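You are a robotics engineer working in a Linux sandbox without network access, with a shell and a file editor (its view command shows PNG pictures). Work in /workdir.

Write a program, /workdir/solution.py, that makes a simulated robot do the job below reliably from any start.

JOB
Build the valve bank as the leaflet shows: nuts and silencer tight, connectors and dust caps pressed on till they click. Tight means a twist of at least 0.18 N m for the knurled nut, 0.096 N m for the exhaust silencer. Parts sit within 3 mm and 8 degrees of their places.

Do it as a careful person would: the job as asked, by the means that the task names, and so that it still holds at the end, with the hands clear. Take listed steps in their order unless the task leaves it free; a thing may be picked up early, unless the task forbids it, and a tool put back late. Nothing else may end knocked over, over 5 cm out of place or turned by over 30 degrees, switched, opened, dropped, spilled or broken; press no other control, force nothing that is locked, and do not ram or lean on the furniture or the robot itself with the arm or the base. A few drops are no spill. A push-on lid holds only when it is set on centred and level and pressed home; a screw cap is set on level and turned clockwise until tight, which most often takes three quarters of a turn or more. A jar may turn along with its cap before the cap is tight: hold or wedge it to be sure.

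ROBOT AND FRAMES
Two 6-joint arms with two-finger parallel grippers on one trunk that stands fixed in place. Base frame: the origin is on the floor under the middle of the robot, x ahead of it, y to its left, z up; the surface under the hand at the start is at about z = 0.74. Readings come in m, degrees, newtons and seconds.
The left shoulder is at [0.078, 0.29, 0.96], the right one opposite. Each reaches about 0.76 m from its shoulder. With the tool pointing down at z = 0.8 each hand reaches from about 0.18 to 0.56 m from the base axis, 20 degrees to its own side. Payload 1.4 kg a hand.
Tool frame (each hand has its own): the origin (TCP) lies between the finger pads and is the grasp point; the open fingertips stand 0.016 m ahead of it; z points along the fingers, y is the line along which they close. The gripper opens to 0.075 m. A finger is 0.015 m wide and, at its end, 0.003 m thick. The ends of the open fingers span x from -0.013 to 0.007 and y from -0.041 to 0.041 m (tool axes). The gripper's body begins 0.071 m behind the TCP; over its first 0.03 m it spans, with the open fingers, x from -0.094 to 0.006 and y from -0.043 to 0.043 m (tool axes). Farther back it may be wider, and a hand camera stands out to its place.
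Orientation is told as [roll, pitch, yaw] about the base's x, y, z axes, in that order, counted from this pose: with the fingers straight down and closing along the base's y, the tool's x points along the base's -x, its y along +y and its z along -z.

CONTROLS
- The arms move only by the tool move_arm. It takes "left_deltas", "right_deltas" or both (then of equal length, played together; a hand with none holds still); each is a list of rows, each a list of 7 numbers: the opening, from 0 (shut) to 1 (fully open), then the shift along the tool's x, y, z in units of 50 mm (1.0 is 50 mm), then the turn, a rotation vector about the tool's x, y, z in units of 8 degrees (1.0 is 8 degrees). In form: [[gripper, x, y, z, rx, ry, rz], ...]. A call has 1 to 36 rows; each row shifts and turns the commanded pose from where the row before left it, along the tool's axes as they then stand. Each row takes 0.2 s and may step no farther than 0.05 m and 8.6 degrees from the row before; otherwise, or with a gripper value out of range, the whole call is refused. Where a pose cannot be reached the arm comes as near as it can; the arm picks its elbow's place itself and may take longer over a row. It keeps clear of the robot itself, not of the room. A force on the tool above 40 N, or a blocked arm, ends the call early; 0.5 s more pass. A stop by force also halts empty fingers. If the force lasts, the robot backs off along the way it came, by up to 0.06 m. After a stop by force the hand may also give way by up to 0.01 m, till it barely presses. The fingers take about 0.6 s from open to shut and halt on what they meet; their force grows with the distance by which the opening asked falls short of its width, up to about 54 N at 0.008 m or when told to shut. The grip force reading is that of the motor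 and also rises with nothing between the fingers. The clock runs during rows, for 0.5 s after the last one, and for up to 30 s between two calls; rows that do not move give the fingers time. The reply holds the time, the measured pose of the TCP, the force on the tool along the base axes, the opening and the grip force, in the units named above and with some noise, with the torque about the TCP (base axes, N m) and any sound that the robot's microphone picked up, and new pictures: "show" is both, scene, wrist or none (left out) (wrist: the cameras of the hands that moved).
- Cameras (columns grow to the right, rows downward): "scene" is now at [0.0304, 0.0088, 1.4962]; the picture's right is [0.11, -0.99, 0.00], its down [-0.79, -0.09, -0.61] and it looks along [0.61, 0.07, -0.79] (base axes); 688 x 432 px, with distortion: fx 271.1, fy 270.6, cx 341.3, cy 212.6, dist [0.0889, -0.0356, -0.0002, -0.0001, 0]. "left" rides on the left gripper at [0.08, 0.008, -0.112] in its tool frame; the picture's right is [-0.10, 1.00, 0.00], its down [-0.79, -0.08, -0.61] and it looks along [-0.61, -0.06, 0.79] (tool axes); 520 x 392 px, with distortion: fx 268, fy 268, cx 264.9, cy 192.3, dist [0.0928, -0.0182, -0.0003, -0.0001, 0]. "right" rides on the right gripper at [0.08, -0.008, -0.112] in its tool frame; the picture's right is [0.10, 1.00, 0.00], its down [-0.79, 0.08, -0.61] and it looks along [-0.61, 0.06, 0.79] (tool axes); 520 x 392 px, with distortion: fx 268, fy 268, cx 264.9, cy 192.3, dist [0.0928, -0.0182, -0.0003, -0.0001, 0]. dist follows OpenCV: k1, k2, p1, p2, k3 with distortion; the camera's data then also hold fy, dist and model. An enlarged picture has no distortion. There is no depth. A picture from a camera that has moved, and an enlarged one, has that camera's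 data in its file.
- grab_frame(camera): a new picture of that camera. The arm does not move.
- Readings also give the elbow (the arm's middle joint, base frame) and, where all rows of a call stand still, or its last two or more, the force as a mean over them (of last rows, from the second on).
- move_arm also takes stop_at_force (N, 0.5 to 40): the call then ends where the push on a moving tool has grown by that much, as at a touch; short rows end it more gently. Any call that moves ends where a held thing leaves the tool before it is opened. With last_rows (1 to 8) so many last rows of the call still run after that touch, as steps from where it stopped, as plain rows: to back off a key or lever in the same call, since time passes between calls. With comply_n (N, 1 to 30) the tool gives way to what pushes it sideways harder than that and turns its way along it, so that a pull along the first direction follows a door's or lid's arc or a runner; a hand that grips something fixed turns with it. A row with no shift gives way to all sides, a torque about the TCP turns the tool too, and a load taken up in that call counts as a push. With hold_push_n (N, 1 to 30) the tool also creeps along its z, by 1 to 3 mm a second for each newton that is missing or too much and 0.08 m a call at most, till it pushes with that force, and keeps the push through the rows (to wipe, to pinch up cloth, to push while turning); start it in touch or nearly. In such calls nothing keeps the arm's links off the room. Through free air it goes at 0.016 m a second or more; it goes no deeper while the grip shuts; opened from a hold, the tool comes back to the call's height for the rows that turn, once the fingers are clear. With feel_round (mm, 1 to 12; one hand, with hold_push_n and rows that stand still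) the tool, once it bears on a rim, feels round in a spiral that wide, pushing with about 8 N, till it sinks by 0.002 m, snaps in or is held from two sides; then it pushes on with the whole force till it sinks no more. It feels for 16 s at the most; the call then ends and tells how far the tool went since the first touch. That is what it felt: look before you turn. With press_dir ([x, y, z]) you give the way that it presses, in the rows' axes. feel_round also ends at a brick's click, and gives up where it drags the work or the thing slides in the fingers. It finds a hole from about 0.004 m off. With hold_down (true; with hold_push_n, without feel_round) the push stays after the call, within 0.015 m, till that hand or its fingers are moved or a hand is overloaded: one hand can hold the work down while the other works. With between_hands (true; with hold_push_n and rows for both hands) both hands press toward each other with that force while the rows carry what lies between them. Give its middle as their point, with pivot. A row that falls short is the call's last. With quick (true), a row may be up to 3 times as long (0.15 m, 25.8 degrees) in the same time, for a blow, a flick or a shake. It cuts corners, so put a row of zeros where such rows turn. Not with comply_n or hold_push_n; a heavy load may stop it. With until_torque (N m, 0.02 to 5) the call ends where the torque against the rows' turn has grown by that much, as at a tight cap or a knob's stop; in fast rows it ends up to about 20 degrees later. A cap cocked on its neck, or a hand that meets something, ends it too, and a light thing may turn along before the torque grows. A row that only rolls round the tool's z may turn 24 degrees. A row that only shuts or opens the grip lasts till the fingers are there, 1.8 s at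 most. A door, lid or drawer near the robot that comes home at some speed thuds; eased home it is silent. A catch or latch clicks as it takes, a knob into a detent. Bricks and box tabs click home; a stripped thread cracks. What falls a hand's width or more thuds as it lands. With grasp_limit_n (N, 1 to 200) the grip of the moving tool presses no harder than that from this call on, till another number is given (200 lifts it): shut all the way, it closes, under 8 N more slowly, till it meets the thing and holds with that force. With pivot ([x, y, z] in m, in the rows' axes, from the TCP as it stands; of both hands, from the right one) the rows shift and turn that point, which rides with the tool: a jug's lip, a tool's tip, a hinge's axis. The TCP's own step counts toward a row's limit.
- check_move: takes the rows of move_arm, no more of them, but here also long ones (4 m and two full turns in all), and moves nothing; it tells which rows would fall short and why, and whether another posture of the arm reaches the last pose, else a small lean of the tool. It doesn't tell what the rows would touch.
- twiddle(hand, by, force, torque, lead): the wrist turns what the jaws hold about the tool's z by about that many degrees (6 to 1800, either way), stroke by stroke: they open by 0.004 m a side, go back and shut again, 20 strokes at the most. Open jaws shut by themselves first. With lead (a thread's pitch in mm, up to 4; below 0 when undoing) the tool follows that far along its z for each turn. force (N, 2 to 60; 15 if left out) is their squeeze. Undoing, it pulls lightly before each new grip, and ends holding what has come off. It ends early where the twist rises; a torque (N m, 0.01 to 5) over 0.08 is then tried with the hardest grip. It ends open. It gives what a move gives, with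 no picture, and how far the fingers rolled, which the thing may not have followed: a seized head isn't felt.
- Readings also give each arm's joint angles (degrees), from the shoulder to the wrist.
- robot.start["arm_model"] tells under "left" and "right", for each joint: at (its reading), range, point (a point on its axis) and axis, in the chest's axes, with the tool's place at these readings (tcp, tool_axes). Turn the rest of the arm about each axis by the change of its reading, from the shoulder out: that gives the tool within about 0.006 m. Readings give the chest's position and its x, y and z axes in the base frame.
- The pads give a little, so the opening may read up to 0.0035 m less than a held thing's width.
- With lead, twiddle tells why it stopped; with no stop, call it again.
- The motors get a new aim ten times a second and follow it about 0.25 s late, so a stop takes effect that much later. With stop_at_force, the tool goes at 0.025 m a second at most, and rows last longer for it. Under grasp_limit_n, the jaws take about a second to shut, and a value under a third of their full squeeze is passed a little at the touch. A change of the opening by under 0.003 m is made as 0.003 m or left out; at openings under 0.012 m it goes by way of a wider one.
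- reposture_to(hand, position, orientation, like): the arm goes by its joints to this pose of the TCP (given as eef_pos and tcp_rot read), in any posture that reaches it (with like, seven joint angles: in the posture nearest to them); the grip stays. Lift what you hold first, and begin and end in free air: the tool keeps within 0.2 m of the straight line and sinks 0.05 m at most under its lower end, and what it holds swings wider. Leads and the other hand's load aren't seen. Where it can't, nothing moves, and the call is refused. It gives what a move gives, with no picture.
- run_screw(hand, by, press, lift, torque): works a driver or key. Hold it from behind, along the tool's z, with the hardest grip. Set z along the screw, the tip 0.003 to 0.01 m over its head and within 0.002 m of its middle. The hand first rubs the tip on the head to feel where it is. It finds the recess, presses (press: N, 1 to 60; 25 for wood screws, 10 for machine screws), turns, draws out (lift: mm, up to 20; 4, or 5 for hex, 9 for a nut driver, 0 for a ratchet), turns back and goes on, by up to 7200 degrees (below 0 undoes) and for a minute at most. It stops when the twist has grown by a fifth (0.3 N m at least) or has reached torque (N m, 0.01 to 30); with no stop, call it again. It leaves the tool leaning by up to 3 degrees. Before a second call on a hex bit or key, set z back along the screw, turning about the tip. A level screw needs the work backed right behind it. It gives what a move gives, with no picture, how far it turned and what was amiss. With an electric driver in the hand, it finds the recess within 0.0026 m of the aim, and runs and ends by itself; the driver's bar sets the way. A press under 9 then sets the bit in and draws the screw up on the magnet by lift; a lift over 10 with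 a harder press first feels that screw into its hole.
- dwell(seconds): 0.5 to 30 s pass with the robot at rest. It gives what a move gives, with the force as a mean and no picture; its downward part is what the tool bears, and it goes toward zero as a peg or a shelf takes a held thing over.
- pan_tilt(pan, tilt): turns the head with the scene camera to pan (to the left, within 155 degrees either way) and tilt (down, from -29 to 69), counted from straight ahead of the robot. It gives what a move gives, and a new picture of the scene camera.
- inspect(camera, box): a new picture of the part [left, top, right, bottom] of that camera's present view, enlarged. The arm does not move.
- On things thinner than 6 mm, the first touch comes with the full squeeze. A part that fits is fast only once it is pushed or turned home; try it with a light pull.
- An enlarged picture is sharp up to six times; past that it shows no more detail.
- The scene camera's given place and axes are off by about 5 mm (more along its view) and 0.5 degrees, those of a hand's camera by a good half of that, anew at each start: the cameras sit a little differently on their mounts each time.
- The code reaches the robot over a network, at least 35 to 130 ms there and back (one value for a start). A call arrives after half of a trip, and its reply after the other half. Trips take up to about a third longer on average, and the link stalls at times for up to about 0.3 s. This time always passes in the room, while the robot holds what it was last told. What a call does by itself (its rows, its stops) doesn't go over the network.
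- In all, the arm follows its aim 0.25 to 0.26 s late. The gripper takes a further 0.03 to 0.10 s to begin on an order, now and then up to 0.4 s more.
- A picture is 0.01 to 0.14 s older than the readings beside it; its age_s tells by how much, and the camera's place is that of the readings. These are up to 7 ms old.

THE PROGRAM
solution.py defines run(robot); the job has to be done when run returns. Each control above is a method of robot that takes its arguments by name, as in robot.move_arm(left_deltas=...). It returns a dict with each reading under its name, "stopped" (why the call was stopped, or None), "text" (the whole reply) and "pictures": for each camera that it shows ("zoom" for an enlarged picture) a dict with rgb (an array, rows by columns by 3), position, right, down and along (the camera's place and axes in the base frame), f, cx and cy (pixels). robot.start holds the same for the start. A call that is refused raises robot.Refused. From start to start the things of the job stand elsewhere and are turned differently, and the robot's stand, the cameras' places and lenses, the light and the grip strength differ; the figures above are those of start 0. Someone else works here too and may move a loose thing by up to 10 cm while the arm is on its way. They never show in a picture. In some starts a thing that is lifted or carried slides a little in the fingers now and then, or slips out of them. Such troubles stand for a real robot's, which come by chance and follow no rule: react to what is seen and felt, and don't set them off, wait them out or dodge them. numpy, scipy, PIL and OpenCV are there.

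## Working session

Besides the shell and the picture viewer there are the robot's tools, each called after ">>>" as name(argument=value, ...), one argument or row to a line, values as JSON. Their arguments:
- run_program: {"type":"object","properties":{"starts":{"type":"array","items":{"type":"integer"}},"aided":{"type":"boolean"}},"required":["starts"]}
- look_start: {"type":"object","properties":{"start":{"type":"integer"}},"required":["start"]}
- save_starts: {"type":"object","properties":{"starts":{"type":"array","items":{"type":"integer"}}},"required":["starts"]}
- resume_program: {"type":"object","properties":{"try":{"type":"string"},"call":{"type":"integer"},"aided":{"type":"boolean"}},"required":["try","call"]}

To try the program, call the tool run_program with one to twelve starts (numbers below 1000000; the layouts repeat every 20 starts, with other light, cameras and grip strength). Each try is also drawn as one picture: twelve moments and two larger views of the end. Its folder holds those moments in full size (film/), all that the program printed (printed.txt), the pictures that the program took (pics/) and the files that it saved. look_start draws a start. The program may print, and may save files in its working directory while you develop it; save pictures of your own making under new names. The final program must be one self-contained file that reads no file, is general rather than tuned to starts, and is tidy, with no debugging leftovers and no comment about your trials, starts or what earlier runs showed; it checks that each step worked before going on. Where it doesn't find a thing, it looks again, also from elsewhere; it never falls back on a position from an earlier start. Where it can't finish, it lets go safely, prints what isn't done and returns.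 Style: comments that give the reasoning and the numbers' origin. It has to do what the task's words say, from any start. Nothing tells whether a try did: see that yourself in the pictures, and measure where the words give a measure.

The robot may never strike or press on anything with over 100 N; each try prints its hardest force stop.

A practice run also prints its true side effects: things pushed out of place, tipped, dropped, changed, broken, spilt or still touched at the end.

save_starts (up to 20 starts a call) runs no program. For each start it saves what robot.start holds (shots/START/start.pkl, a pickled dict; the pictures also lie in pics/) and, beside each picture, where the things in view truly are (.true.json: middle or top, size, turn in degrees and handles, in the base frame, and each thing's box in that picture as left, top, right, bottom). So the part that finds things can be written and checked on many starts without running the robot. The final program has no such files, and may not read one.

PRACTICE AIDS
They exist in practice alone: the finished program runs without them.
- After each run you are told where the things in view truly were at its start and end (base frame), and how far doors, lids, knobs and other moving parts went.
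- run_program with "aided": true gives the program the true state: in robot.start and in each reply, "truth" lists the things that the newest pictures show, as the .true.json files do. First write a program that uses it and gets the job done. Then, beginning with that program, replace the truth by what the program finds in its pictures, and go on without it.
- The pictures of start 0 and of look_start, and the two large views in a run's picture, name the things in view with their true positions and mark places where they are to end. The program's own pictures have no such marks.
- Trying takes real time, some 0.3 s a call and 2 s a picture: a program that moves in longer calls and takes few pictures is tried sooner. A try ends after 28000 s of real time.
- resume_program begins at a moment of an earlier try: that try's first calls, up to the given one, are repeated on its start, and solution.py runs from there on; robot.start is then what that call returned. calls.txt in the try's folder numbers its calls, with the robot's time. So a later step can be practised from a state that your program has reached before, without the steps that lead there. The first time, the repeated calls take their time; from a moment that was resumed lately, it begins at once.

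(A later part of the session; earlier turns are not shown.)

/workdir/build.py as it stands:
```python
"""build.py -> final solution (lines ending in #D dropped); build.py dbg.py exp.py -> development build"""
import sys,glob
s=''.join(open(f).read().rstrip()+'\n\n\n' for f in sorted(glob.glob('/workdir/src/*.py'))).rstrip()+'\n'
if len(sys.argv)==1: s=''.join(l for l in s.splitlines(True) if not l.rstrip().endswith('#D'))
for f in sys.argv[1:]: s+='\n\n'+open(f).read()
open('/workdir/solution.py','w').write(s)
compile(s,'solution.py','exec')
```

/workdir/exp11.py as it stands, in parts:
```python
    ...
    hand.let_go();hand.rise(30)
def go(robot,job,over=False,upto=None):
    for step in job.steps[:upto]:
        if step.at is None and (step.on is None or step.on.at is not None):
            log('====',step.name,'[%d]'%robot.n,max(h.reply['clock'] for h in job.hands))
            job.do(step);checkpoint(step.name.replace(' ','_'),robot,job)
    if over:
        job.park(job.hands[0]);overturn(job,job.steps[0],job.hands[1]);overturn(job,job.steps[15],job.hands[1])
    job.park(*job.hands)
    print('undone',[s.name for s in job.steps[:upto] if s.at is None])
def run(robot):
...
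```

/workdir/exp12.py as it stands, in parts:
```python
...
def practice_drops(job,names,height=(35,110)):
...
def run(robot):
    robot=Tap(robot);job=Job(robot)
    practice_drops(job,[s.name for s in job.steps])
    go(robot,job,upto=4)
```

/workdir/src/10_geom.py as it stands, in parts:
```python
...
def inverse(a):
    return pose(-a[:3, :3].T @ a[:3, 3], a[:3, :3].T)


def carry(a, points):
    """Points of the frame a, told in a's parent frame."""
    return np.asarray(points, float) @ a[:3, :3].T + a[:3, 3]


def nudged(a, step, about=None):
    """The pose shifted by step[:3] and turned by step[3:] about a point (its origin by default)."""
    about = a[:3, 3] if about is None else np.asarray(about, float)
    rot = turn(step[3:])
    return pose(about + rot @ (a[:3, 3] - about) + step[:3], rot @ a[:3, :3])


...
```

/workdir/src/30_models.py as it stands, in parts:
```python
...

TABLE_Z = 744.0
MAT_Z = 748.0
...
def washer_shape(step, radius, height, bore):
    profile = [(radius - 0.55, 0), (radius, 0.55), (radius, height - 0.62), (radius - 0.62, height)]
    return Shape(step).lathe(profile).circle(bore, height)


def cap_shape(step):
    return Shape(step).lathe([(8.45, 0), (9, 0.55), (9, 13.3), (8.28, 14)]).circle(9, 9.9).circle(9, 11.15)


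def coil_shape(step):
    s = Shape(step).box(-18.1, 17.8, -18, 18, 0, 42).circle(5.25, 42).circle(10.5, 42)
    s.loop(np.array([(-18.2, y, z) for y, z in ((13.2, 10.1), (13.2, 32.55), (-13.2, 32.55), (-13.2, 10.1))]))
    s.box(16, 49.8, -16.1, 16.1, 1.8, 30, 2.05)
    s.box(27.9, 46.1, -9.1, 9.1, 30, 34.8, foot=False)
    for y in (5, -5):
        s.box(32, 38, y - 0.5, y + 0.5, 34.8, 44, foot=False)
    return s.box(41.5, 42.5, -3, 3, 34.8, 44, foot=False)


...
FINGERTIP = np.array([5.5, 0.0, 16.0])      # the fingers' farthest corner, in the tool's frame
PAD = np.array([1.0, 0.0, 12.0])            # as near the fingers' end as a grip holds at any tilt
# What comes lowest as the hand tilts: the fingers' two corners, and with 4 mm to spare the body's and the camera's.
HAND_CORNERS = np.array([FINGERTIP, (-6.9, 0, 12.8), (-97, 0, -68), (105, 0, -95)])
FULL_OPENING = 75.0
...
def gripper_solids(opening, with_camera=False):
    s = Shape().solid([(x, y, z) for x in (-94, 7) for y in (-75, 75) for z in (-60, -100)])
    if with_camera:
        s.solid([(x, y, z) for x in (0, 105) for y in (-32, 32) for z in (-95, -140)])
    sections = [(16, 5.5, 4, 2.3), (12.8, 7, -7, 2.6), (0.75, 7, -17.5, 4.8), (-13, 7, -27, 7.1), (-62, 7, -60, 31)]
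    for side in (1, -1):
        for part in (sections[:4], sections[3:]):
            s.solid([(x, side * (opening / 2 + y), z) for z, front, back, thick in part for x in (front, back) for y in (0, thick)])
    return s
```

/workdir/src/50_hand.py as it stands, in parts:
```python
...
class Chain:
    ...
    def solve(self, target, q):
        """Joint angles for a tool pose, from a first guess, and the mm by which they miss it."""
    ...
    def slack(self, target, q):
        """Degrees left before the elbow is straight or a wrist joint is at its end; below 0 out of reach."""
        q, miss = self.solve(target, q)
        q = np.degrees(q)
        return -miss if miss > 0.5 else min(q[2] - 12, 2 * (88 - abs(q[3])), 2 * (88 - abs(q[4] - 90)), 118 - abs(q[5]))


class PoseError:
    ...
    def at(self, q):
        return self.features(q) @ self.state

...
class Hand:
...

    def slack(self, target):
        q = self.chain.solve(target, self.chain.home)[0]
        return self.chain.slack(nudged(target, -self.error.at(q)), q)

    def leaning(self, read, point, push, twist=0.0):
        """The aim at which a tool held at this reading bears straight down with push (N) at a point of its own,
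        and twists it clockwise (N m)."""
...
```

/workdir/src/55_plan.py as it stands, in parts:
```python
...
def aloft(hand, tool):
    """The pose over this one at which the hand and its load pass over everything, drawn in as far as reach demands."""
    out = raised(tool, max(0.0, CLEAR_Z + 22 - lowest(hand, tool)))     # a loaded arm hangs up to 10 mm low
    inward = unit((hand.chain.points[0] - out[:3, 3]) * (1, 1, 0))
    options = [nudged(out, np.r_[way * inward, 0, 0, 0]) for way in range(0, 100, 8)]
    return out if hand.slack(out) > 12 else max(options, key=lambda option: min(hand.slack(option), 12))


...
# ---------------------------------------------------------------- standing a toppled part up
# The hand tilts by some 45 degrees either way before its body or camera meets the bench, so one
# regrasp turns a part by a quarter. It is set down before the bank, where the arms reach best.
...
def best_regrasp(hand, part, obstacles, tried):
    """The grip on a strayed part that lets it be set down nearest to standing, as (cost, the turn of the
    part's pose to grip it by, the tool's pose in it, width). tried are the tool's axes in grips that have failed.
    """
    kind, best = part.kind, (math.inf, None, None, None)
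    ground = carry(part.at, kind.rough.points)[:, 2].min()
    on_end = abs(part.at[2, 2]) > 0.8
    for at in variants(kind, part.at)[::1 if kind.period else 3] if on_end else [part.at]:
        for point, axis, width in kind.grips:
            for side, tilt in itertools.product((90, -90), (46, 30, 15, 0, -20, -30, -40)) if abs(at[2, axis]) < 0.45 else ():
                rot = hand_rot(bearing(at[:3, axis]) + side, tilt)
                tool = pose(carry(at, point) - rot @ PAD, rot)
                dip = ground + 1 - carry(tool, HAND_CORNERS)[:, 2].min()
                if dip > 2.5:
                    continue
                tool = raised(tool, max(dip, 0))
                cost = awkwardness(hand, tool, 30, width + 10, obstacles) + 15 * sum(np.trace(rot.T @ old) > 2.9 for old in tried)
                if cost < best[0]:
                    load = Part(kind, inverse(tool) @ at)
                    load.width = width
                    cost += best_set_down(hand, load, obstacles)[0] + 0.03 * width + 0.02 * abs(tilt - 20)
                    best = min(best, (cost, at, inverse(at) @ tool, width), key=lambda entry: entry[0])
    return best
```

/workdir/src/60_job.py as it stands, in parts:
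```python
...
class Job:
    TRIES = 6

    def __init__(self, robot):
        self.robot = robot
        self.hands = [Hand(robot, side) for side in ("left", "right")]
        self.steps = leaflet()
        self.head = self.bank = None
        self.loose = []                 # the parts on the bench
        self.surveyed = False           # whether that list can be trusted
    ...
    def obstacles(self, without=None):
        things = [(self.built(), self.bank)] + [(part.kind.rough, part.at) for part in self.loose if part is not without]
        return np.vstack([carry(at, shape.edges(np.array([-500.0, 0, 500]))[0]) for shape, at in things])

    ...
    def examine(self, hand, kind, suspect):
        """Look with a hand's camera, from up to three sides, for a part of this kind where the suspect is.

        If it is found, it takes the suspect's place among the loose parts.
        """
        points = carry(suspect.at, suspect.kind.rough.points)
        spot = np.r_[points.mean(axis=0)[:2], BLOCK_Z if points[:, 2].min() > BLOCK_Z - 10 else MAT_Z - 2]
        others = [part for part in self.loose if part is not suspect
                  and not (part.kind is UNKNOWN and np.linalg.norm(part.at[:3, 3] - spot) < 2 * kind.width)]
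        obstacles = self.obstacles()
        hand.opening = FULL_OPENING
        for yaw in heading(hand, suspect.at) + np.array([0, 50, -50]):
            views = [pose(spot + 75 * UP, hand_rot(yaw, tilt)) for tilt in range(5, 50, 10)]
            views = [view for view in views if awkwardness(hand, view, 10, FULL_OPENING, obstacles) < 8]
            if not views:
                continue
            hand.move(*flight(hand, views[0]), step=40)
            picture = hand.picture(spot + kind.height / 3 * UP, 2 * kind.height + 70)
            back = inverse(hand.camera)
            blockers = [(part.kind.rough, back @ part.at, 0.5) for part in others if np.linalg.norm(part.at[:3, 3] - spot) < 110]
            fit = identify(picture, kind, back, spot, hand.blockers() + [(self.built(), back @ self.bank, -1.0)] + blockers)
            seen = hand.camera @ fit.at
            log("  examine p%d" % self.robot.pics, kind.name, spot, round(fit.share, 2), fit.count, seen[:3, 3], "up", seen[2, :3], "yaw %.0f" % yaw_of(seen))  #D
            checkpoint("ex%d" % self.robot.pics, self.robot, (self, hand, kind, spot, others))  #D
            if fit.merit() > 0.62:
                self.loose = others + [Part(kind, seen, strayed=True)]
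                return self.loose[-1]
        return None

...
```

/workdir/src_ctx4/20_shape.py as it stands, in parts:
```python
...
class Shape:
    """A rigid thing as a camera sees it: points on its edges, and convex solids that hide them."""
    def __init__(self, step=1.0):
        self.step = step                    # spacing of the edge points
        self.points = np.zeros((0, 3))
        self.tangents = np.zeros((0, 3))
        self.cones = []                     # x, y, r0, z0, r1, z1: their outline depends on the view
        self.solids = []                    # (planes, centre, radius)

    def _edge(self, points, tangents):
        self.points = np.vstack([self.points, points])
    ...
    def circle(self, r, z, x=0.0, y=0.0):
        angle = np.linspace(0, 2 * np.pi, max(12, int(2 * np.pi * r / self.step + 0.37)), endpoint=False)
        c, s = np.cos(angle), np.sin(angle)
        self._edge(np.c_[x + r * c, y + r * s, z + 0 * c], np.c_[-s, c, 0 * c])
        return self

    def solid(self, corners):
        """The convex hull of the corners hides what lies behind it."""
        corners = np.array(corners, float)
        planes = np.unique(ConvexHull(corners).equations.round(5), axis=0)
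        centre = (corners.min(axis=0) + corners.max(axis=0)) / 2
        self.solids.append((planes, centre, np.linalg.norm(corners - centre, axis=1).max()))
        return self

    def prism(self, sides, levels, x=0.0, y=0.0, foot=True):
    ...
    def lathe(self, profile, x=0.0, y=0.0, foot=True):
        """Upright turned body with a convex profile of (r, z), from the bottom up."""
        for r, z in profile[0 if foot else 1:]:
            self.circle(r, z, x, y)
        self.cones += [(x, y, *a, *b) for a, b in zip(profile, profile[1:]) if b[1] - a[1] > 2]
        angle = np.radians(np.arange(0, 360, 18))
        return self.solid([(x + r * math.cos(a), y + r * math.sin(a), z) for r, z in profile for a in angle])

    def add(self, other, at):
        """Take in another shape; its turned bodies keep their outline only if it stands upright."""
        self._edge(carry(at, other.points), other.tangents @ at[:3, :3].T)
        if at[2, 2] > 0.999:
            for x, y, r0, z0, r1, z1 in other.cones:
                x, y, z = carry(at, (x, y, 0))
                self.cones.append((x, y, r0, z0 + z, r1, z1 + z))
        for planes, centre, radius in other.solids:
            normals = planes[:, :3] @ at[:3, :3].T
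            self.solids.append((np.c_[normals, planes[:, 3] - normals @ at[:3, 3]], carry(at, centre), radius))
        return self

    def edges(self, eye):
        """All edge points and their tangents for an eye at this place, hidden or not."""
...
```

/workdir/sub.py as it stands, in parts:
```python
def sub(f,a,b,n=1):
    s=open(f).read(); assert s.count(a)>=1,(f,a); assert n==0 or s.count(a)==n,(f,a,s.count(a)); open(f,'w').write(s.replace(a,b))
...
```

View /workdir/tmp/a.png

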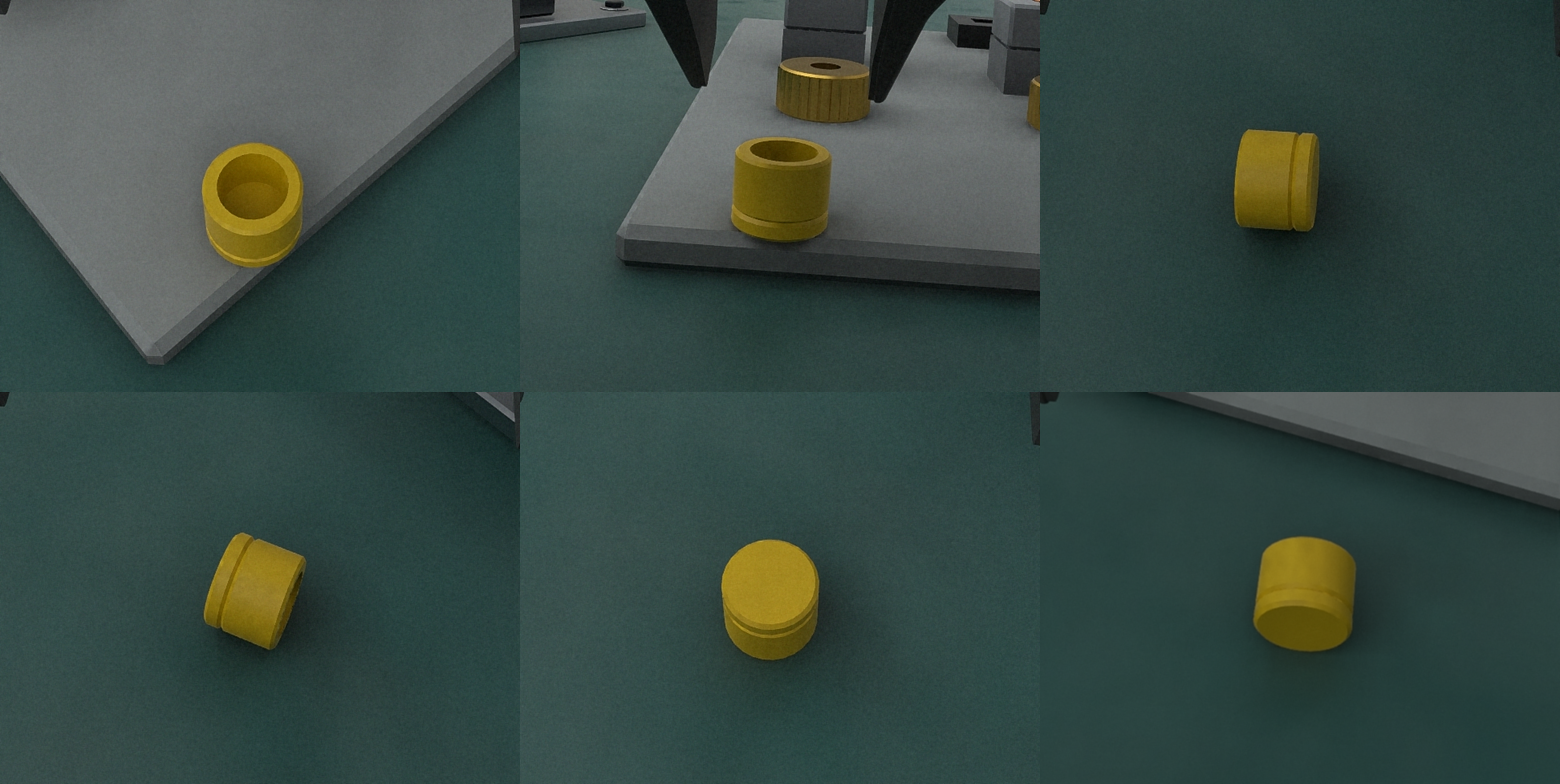

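```bash
cd /workdir; cp -r src src_ctx5; cat sub.py; cat > e1.py <<'E'
from sub import *
sub('src/30_models.py','TABLE_Z = 744.0','TABLE_Z = 741.0')
sub('src/30_models.py','return Shape(step).lathe(profile).circle(bore, height)','return Shape(step).lathe(profile).circle(bore, height).circle(bore, 0)')
sub('src/30_models.py','.circle(9, 9.9).circle(9, 11.15)','.circle(9, 9.9).circle(9, 11.15).circle(6.2, 0)')
sub('src/30_models.py','.circle(5.25, 42).circle(10.5, 42)','.circle(5.25, 42).circle(10.5, 42).circle(5.25, 0)')
sub('src/30_models.py',"""and with 4 mm to spare the body's and the camera's.
HAND_CORNERS = np.array([FINGERTIP, (-6.9, 0, 12.8), (-97, 0, -68), (105, 0, -95)])""","""and with 2 mm to spare the body's and the camera's.
HAND_CORNERS = np.array([FINGERTIP, (-6.9, 0, 12.8), (-99, 0, -57), (105, 0, -95)])""")
sub('src/30_models.py',"(x, y, z) for x in (-94, 7) for y in (-75, 75) for z in (-60, -100)","(x, y, z) for x in (-97, 7) for y in (-75, 75) for z in (-59, -100)")
sub('src/20_shape.py',"""        self.solids = []                    # (planes, centre, radius)
""","""        self.solids = []                    # (planes, centre, radius)
        self.corners = np.zeros((0, 3))     # of the solids
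""")
sub('src/20_shape.py',"""        self.solids.append((planes, centre, np.linalg.norm(corners - centre, axis=1).max()))
""","""        self.solids.append((planes, centre, np.linalg.norm(corners - centre, axis=1).max()))
        self.corners = np.vstack([self.corners, corners])
""")
sub('src/20_shape.py',"""        if at[2, 2] > 0.999:
""","""        self.corners = np.vstack([self.corners, carry(at, other.corners)])
        if at[2, 2] > 0.999:
""")
sub('src/60_job.py',"""        return np.vstack([carry(at, shape.edges(np.array([-500.0, 0, 500]))[0]) for shape, at in things])""",
"""        return np.vstack([carry(at, points) for shape, at in things for points in (shape.edges(np.array([-500.0, 0, 500]))[0], shape.corners)])""")
sub('src/50_hand.py',"""    def slack(self, target):
        q = self.chain.solve(target, self.chain.home)[0]
        return self.chain.slack(nudged(target, -self.error.at(q)), q)
""","""    def slack(self, target):
        \"\"\"As the chain's, but none where the camera comes near the trunk and shoulders, which stop it at about x = 190.\"\"\"
        q = self.chain.solve(target, self.chain.home)[0]
        x, y, _ = (target @ inverse(self.mount))[:3, 3]
        return min(self.chain.slack(nudged(target, -self.error.at(q)), q), max(x - 190, abs(y) - 400))
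""")
sub('src/55_plan.py',"""                dip = ground + 1 - carry(tool, HAND_CORNERS)[:, 2].min()
""","""                # The body and the camera may hang over a board where the part itself lies beside it.
                dip = 1 + (np.maximum(ground, (0, 0, MAT_Z, MAT_Z)) - carry(tool, HAND_CORNERS)[:, 2]).max()
""")
sub('src/55_plan.py',"# The hand tilts by some 45 degrees either way","# The hand tilts by 40 to 45 degrees either way")
sub('src/60_job.py',"TRIES = 6","TRIES = 8")
sub('src/60_job.py',"MAT_Z - 2]","MAT_Z - 3]")
E
python3 e1.py; cat t44.py; grep -n "inward" src/55_plan.py
```

```text
def sub(f,a,b,n=1):
    s=open(f).read(); assert s.count(a)>=1,(f,a); assert n==0 or s.count(a)==n,(f,a,s.count(a)); open(f,'w').write(s.replace(a,b))
def between(f,a,b,new):
    s=open(f).read(); assert s.count(a)==1,(f,a,s.count(a)); i=s.index(a); j=s.index(b,i+len(a)) if b else len(s); open(f,'w').write(s[:i]+new+s[j:])
from dev import *
# planner on synthetic toppled parts
job=restore('022_start105','mishap32');job.loose=[p for p in job.loose]
for p in job.loose: p.width=p.kind.width
rng=np.random.default_rng(0)
for kind,spot in ((CAP,(400,-330,748)),):
    hand=job.hands[0 if spot[1]>0 else 1]
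    for down in kind.rests[1:]:
        for yaw in (10,100,190,280):
            part=Part(kind,kind.resting(down,yaw,np.array(spot,float)),True);seq=[];t0=time.time()
            obst=job.obstacles();obst=obst[np.linalg.norm((obst-spot)[:,:2],axis=1)>50]
            for k in range(6):
                if lean_of(part.at)<12 and (kind.period!=360 or abs(wrapped(yaw_of(part.at)-heading(hand,part.at)))<95): break
                c,part.at,hold,w=best_regrasp(hand,part,obst,[])
                if hold is None: seq.append('STUCK');break
                load=Part(kind,inverse(hold));load.width=w;c2,tool=best_set_down(hand,load,obst);at=tool@load.at
                d=max(kind.rests,key=lambda d:-(at[:3,:3]@d)[2]);v=at[:3,:3]@d;lean=np.degrees(np.arccos(-v[2]))
                tl=lambda t:np.degrees(np.arctan2(-t[2,0],-t[2,2]))
                seq.append('w%d %.0f>%.0f lean%.0f c%.0f'%(w,tl(part.at@hold),tl(tool),lean,c))
                at=nudged(at,np.r_[0,0,0,np.cross(v,-UP)/max(np.sin(np.radians(lean)),1e-6)*np.radians(lean)])
                at=raised(at,744-carry(at,kind.rough.points)[:,2].min());part=Part(kind,at,True)
            print(kind.name,down.round(1),yaw,' | '.join(seq),'%.0fs'%(time.time()-t0),flush=True)
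80:    inward = unit((hand.chain.points[0] - out[:3, 3]) * (1, 1, 0))
81:    options = [nudged(out, np.r_[way * inward, 0, 0, 0]) for way in range(0, 100, 8)]
```

```bash
cd /workdir; python3 - <<'E'
from sub import *
sub('src/55_plan.py',"for way in range(0, 100, 8)]","for way in sorted(range(-48, 100, 8), key=abs)]")
sub('src/55_plan.py',"drawn in as far as reach demands","moved in or out as far as reach demands")
E
sed -i "s/restore('022_start105','mishap32')/restore('023_start109','silencer')/; s/for kind,spot in ((CAP,(400,-330,748)),):/for kind,spot in ((SILENCER,(560,-330,748)),(CAP,(300,-33,741)),(SPACER,(450,300,748)),(NUT,(500,-330,748)),(COILS[0],(540,300,748)),(CONNECTOR,(540,-330,748))):/; s/for yaw in (10,100,190,280)/for yaw in (10,130,250)/; s/raised(at,744-/raised(at,741-/" t44.py; timeout 550 python3 t44.py
```

```text
silencer [0.  1.  0.1] 10 w14 15>14 lean1 c24 | w14 46>-46 lean7 c8 1s
silencer [0.  1.  0.1] 130 w14 15>16 lean1 c24 | w14 46>-46 lean7 c8 1s
silencer [0.  1.  0.1] 250 w36 -0>-0 lean0 c24 | w14 46>-46 lean7 c8 1s
dust cap [0. 1. 0.] 10 w18 -30>48 lean12 c9 1s
dust cap [0. 1. 0.] 130 w14 15>14 lean1 c21 | w18 46>-38 lean6 c7 1s
dust cap [0. 1. 0.] 250 w18 -30>48 lean12 c9 1s
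dust cap [0. 0. 1.] 10 w18 46>-38 lean6 c27 | w18 15>14 lean1 c21 | w18 46>-38 lean6 c7 5s
dust cap [0. 0. 1.] 130 w18 46>-38 lean6 c27 | w18 15>14 lean1 c21 | w18 46>-38 lean6 c7 5s
dust cap [0. 0. 1.] 250 w18 46>-38 lean6 c27 | w18 15>14 lean1 c21 | w18 46>-38 lean6 c7 5s
spacer [0. 1. 0.] 10 w9 15>14 lean1 c20 | w28 46>-36 lean8 c9 1s
spacer [0. 1. 0.] 130 w28 46>-36 lean8 c9 1s
spacer [0. 1. 0.] 250 w9 15>14 lean1 c20 | w28 46>-36 lean8 c9 1s
nut [0. 1. 0.] 10 w13 15>14 lean1 c21 | w26 46>-38 lean6 c8 1s
nut [0. 1. 0.] 130 w26 46>-38 lean6 c8 1s
nut [0. 1. 0.] 250 w13 0>-0 lean0 c21 | w26 46>-38 lean6 c8 1s
black coil [0. 1. 0.] 10 w42 15>14 lean1 c21 | w68 46>-42 lean2 c3 1s
black coil [0. 1. 0.] 130 w42 15>14 lean1 c21 | w68 46>-42 lean2 c3 1s
black coil [0. 1. 0.] 250 w42 15>14 lean1 c21 | w68 46>-42 lean2 c3 1s
black coil [ 0. -1.  0.] 10 w42 15>14 lean1 c21 | w68 46>-42 lean2 c12 | w68 15>14 lean1 c2 2s
black coil [ 0. -1.  0.] 130 w42 15>14 lean1 c21 | w68 46>-42 lean2 c12 | w68 15>14 lean1 c2 2s
black coil [ 0. -1.  0.] 250 w42 15>14 lean1 c21 | w68 46>-42 lean2 c12 | w68 15>14 lean1 c2 2s
black coil [1. 0. 0.] 10 w42 15>16 lean1 c21 | w36 46>-44 lean0 c6 1s
black coil [1. 0. 0.] 130 w36 46>-44 lean0 c6 1s
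black coil [1. 0. 0.] 250 w36 -40>50 lean0 c3 1s
black coil [-1.  0.  0.] 10 w36 46>-44 lean0 c6 1s
black coil [-1.  0.  0.] 130 w42 15>16 lean1 c21 | w36 46>-44 lean0 c6 2s
black coil [-1.  0.  0.] 250 w42 15>14 lean1 c21 | w36 46>-44 lean0 c6 1s
black coil [0. 0. 1.] 10 w36 46>-44 lean0 c26 | w36 -40>50 lean0 c2 2s
black coil [0. 0. 1.] 130 w36 46>-44 lean0 c27 | w36 -20>56 lean14 c18 | w68 15>14 lean1 c2 2s
black coil [0. 0. 1.] 250 w36 46>-44 lean0 c26 | w36 -20>56 lean14 c18 | w68 15>14 lean1 c2 3s
connector [0. 1. 0.] 10 w40 -30>52 lean8 c7 1s
connector [0. 1. 0.] 130 w40 46>-42 lean2 c11 | w40 0>-0 lean0 c2 2s
connector [0. 1. 0.] 250 w30 0>-0 lean0 c21 | w40 46>-42 lean2 c11 | w40 0>-0 lean0 c2 2s
connector [ 0. -1.  0.] 10 w40 -20>54 lean16 c20 1s
connector [ 0. -1.  0.] 130 w30 15>14 lean1 c21 | w40 46>-42 lean2 c2 1s
connector [ 0. -1.  0.] 250 w40 30>-44 lean16 c14 1s
connector [1. 0. 0.] 10 w30 15>16 lean1 c21 | w28 46>-42 lean2 c6 2s
connector [1. 0. 0.] 130 w28 46>-42 lean2 c6 1s
connector [1. 0. 0.] 250 w28 -30>52 lean8 c5 1s
connector [-1.  0.  0.] 10 w28 46>-42 lean2 c6 1s
connector [-1.  0.  0.] 130 w30 -0>-0 lean0 c21 | w28 46>-42 lean2 c6 2s
connector [-1.  0.  0.] 250 w30 15>14 lean1 c21 | w28 46>-42 lean2 c6 1s
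connector [0. 0. 1.] 10 w28 46>-44 lean0 c26 | w28 -20>52 lean18 c18 2s
connector [0. 0. 1.] 130 w40 46>-40 lean4 c27 | w40 -20>54 lean16 c19 1s
connector [0. 0. 1.] 250 w28 46>-40 lean4 c27 | w28 15>14 lean1 c21 | w28 46>-42 lean2 c6 2s
```

```bash
cd /workdir; python3 - <<'E'
from sub import *
sub('exp11.py',"def go(robot,job,over=False,upto=None):\n    for step in job.steps[:upto]:","def go(robot,job,over=False,upto=None,first=0):\n    for step in job.steps[first:upto]:")
sub('exp11.py',"for s in job.steps[:upto] if","for s in job.steps[first:upto] if")
sub('exp12.py',"""    practice_drops(job,[s.name for s in job.steps])
    go(robot,job,upto=4)""","""    practice_drops(job,['left spacer','right spacer','left coil','right coil','middle seal ring','left nut','right nut','left connector','right connector'])
    go(robot,job,first=4)""")
E
python3 build.py dbg.py exp11.py exp12.py && python3 -c "import ast;ast.parse(open('solution.py').read())"
```

```text
(no output)
```

>>> run_program(
  starts=[113,114,115,116],
)

```text
start 113: the program ran to its end; ended at 9846 s after 7045 calls; force stops 0; side effects: none; picture: runs/024_start113/film.png
truly, at the start (base frame, m): steel spacer middle [0.37, 0.368, 0.752], turned -94.0 degrees; seal ring middle [0.43, 0.364, 0.752], turned -94.0 degrees; solenoid coil middle [0.522, 0.357, 0.77], turned -94.0 degrees; steel spacer middle [0.365, 0.296, 0.752], turned -94.0 degrees; seal ring middle [0.425, 0.292, 0.752], turned -94.0 degrees; solenoid coil middle [0.516, 0.285, 0.77], turned -94.0 degrees; steel spacer middle [0.359, 0.224, 0.752], turned -94.0 degrees; seal ring middle [0.419, 0.22, 0.752], turned -94.0 degrees; solenoid coil middle [0.511, 0.213, 0.77], turned -94.0 degrees;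 knurled nut middle [0.53, -0.279, 0.754], turned -111.0 degrees; valve connector middle [0.592, -0.303, 0.763], turned -111.0 degrees; dust cap middle [0.474, -0.258, 0.755], turned -111.0 degrees; knurled nut middle [0.504, -0.347, 0.754], turned -111.0 degrees; valve connector middle [0.567, -0.37, 0.763], turned -111.0 degrees; dust cap middle [0.448, -0.325, 0.755], turned -111.0 degrees; knurled nut middle [0.479, -0.414, 0.754], turned -111.0 degrees
truly, at the end (base frame, m): steel spacer middle [0.495, -0.01, 0.782], turned -113.0 degrees; seal ring middle [0.495, -0.01, 0.833], turned -108.0 degrees; solenoid coil middle [0.512, 0.06, 0.809], turned -97.0 degrees; steel spacer middle [0.495, -0.082, 0.782], turned -168.0 degrees; seal ring middle [0.495, -0.082, 0.833], turned 102.0 degrees; solenoid coil middle [0.512, -0.01, 0.809], turned -91.0 degrees; solenoid coil middle [0.511, -0.083, 0.809], turned -97.0 degrees; knurled nut middle [0.495, -0.01, 0.843], turned -71.0 degrees; valve connector middle [0.539, -0.011, 0.832], turned -91.0 degrees; dust cap middle [0.474, -0.258, 0.755], turned -111.0 degrees; knurled nut middle [0.495, 0.062, 0.843], turned -64.0 degrees; valve connector middle [0.539, 0.057, 0.832], turned -97.0 degrees; dust cap middle [0.448, -0.325, 0.755], turned -111.0 degrees; knurled nut middle [0.495, -0.082, 0.843], turned 11.0 degrees; valve connector middle [0.489, -0.351, 0.768], turned -49.0 degrees; dust cap middle [0.423, -0.392, 0.755], turned -111.0 degrees
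left spacer: practice drop
right spacer: practice drop
left coil: practice drop
left coil: the black coil lies askew in the fingers
left coil: no black coil is found
left coil: no black coil is found
right coil: practice drop
middle seal ring: practice drop
left nut: practice drop
left nut: the nut is not seen on its thread
right nut: practice drop
right nut: the nut doesn't get tight
right nut: the nut doesn't get tight
right nut: the nut doesn't get tight
right nut: the nut doesn't get tight
right nut: the nut doesn't get tight
right nut: the nut doesn't get tight
right nut: the nut doesn't get tight
left connector: practice drop
undone ['right nut', 'right connector']

start 114: the program ran to its end; ended at 3358 s after 1837 calls; force stops 0; side effects: none; picture: runs/024_start114/film.png
truly, at the start (base frame, m): steel spacer middle [0.384, 0.351, 0.752], turned -96.0 degrees; seal ring middle [0.444, 0.345, 0.752], turned -96.0 degrees; solenoid coil middle [0.535, 0.335, 0.77], turned -96.0 degrees; steel spacer middle [0.376, 0.28, 0.752], turned -96.0 degrees; seal ring middle [0.436, 0.273, 0.752], turned -96.0 degrees; solenoid coil middle [0.527, 0.263, 0.77], turned -96.0 degrees; steel spacer middle [0.368, 0.208, 0.752], turned -96.0 degrees; seal ring middle [0.428, 0.202, 0.752], turned -96.0 degrees; solenoid coil middle [0.52, 0.191, 0.77], turned -96.0 degrees; knurled nut middle [0.432, -0.286, 0.754], turned -79.0 degrees; valve connector middle [0.497, -0.273, 0.763], turned -79.0 degrees; dust cap middle [0.373, -0.298, 0.755], turned -79.0 degrees; knurled nut middle [0.447, -0.357, 0.754], turned -79.0 degrees; valve connector middle [0.512, -0.343, 0.763], turned -79.0 degrees; dust cap middle [0.388, -0.368, 0.755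], turned -79.0 degrees; knurled nut middle [0.461, -0.427, 0.754], turned -79.0 degrees
truly, at the end (base frame, m): steel spacer middle [0.495, 0.062, 0.783], turned -124.0 degrees; seal ring middle [0.495, -0.082, 0.833], turned -114.0 degrees; solenoid coil middle [0.512, 0.06, 0.809], turned -96.0 degrees; steel spacer middle [0.495, -0.01, 0.782], turned -102.0 degrees; seal ring middle [0.495, -0.01, 0.833], turned -98.0 degrees; solenoid coil middle [0.512, -0.01, 0.809], turned -91.0 degrees; steel spacer middle [0.495, -0.082, 0.782], turned -23.0 degrees; seal ring middle [0.495, 0.062, 0.833], turned -29.0 degrees; solenoid coil middle [0.512, -0.082, 0.809], turned -91.0 degrees; knurled nut middle [0.495, -0.082, 0.843], turned 35.0 degrees; valve connector middle [0.171, 0.118, 0.754], turned 57.0 degrees; dust cap middle [0.373, -0.298, 0.755], turned -79.0 degrees; knurled nut middle [0.495, -0.01, 0.843], turned -33.0 degrees; valve connector middle [0.539, 0.058, 0.831], turned -93.0 degrees; dust cap middle [0.388, -0.368, 0.755], turned -79.0 degrees; knurled nut middle [0.672, -0.324, 0.754], turned -29.0 degrees
left spacer: practice drop
right spacer: practice drop
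left coil: practice drop
left coil: the black coil won't stand up
left coil: the black coil won't stand up
right coil: practice drop
middle seal ring: practice drop
left nut: practice drop
left nut: the nut is not seen on its thread
left nut: stopped in row 1 (right hand): the held thing left the tool; the commanded pose is now the measured one
right nut: practice drop
left connector: practice drop
right connector: practice drop
right connector: no connector is found
right connector: no connector is found
right connector: no connector is found
right connector: no connector is found
right connector: no connector is found
right connector: no connector is found
right connector: no connector is found
undone ['right connector']

start 115: the program ran to its end; ended at 2493 s after 1219 calls; force stops 0; side effects: none; picture: runs/024_start115/film.png
truly, at the start (base frame, m): steel spacer middle [0.348, 0.382, 0.752], turned -83.0 degrees; seal ring middle [0.408, 0.389, 0.752], turned -83.0 degrees; solenoid coil middle [0.499, 0.401, 0.77], turned -83.0 degrees; steel spacer middle [0.357, 0.31, 0.752], turned -83.0 degrees; seal ring middle [0.417, 0.318, 0.752], turned -83.0 degrees; solenoid coil middle [0.508, 0.33, 0.77], turned -83.0 degrees; steel spacer middle [0.366, 0.239, 0.752], turned -83.0 degrees; seal ring middle [0.426, 0.246, 0.752], turned -83.0 degrees; solenoid coil middle [0.517, 0.258, 0.77], turned -83.0 degrees; knurled nut middle [0.397, -0.268, 0.754], turned -90.0 degrees; valve connector middle [0.464, -0.268, 0.763], turned -90.0 degrees; dust cap middle [0.337, -0.268, 0.755], turned -90.0 degrees; knurled nut middle [0.398, -0.34, 0.754], turned -90.0 degrees; valve connector middle [0.464, -0.34, 0.763], turned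 -90.0 degrees; dust cap middle [0.338, -0.34, 0.755], turned -90.0 degrees; knurled nut middle [0.398, -0.412, 0.754], turned -90.0 degrees
truly, at the end (base frame, m): steel spacer middle [0.495, 0.062, 0.782], turned -103.0 degrees; seal ring middle [0.495, 0.062, 0.833], turned -165.0 degrees; solenoid coil middle [0.512, 0.062, 0.809], turned -91.0 degrees; steel spacer middle [0.495, -0.082, 0.782], turned -48.0 degrees; seal ring middle [0.531, 0.532, 0.744], turned -96.0 degrees; solenoid coil middle [0.512, -0.01, 0.809], turned -91.0 degrees; steel spacer middle [0.495, -0.01, 0.782], turned -69.0 degrees; seal ring middle [0.495, -0.01, 0.833], turned -67.0 degrees; solenoid coil middle [0.523, 0.166, 0.758], turned -86.0 degrees; knurled nut middle [0.495, -0.01, 0.843], turned -66.0 degrees; valve connector middle [0.411, -0.208, 0.754], turned 23.0 degrees; dust cap middle [0.337, -0.268, 0.755], turned -90.0 degrees; knurled nut middle [0.495, 0.062, 0.843], turned -44.0 degrees; valve connector middle [0.538, 0.062, 0.832], turned -91.0 degrees; dust cap middle [0.338, -0.34, 0.755], turned -90.0 degrees; knurled nut middle [0.364, -0.402, 0.754], turned -9.0 degrees
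left spacer: practice drop
right spacer: practice drop
left coil: practice drop
right coil: practice drop
right coil: no green coil is found
right coil: no green coil is found
right coil: no green coil is found
right coil: no green coil is found
right coil: no green coil is found
right coil: no green coil is found
right coil: no green coil is found
middle seal ring: practice drop
left nut: practice drop
left connector: practice drop
undone ['right coil', 'right seal ring', 'right nut', 'right connector']

start 116: the program ran to its end; ended at 2076 s after 1247 calls; force stops 0; side effects: none; picture: runs/024_start116/film.png
truly, at the start (base frame, m): steel spacer middle [0.383, 0.386, 0.752], turned -102.0 degrees; seal ring middle [0.442, 0.373, 0.752], turned -102.0 degrees; solenoid coil middle [0.532, 0.354, 0.77], turned -102.0 degrees; steel spacer middle [0.368, 0.315, 0.752], turned -102.0 degrees; seal ring middle [0.427, 0.303, 0.752], turned -102.0 degrees; solenoid coil middle [0.517, 0.284, 0.77], turned -102.0 degrees; steel spacer middle [0.354, 0.245, 0.752], turned -102.0 degrees; seal ring middle [0.412, 0.232, 0.752], turned -102.0 degrees; solenoid coil middle [0.502, 0.214, 0.77], turned -102.0 degrees; knurled nut middle [0.475, -0.261, 0.754], turned -85.0 degrees; valve connector middle [0.541, -0.255, 0.763], turned -85.0 degrees; dust cap middle [0.415, -0.267, 0.755], turned -85.0 degrees; knurled nut middle [0.481, -0.333, 0.754], turned -85.0 degrees; valve connector middle [0.548, -0.327, 0.763], turned -85.0 degrees; dust cap middle [0.422, -0.338, 0.755], turned -85.0 degrees; knurled nut middle [0.488, -0.405, 0.754], turned -85.0 degrees
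truly, at the end (base frame, m): 
left spacer: practice drop
right spacer: no spacer is found
right spacer: no spacer is found
right spacer: no spacer is found
right spacer: no spacer is found
right spacer: no spacer is found
right spacer: no spacer is found
right spacer: no spacer is found
right spacer: no spacer is found
left coil: practice drop
middle seal ring: practice drop
left nut: practice drop
left nut: the nut is not seen on its thread
left connector: practice drop
undone ['right spacer', 'right coil', 'right seal ring', 'right nut', 'right connector']
```

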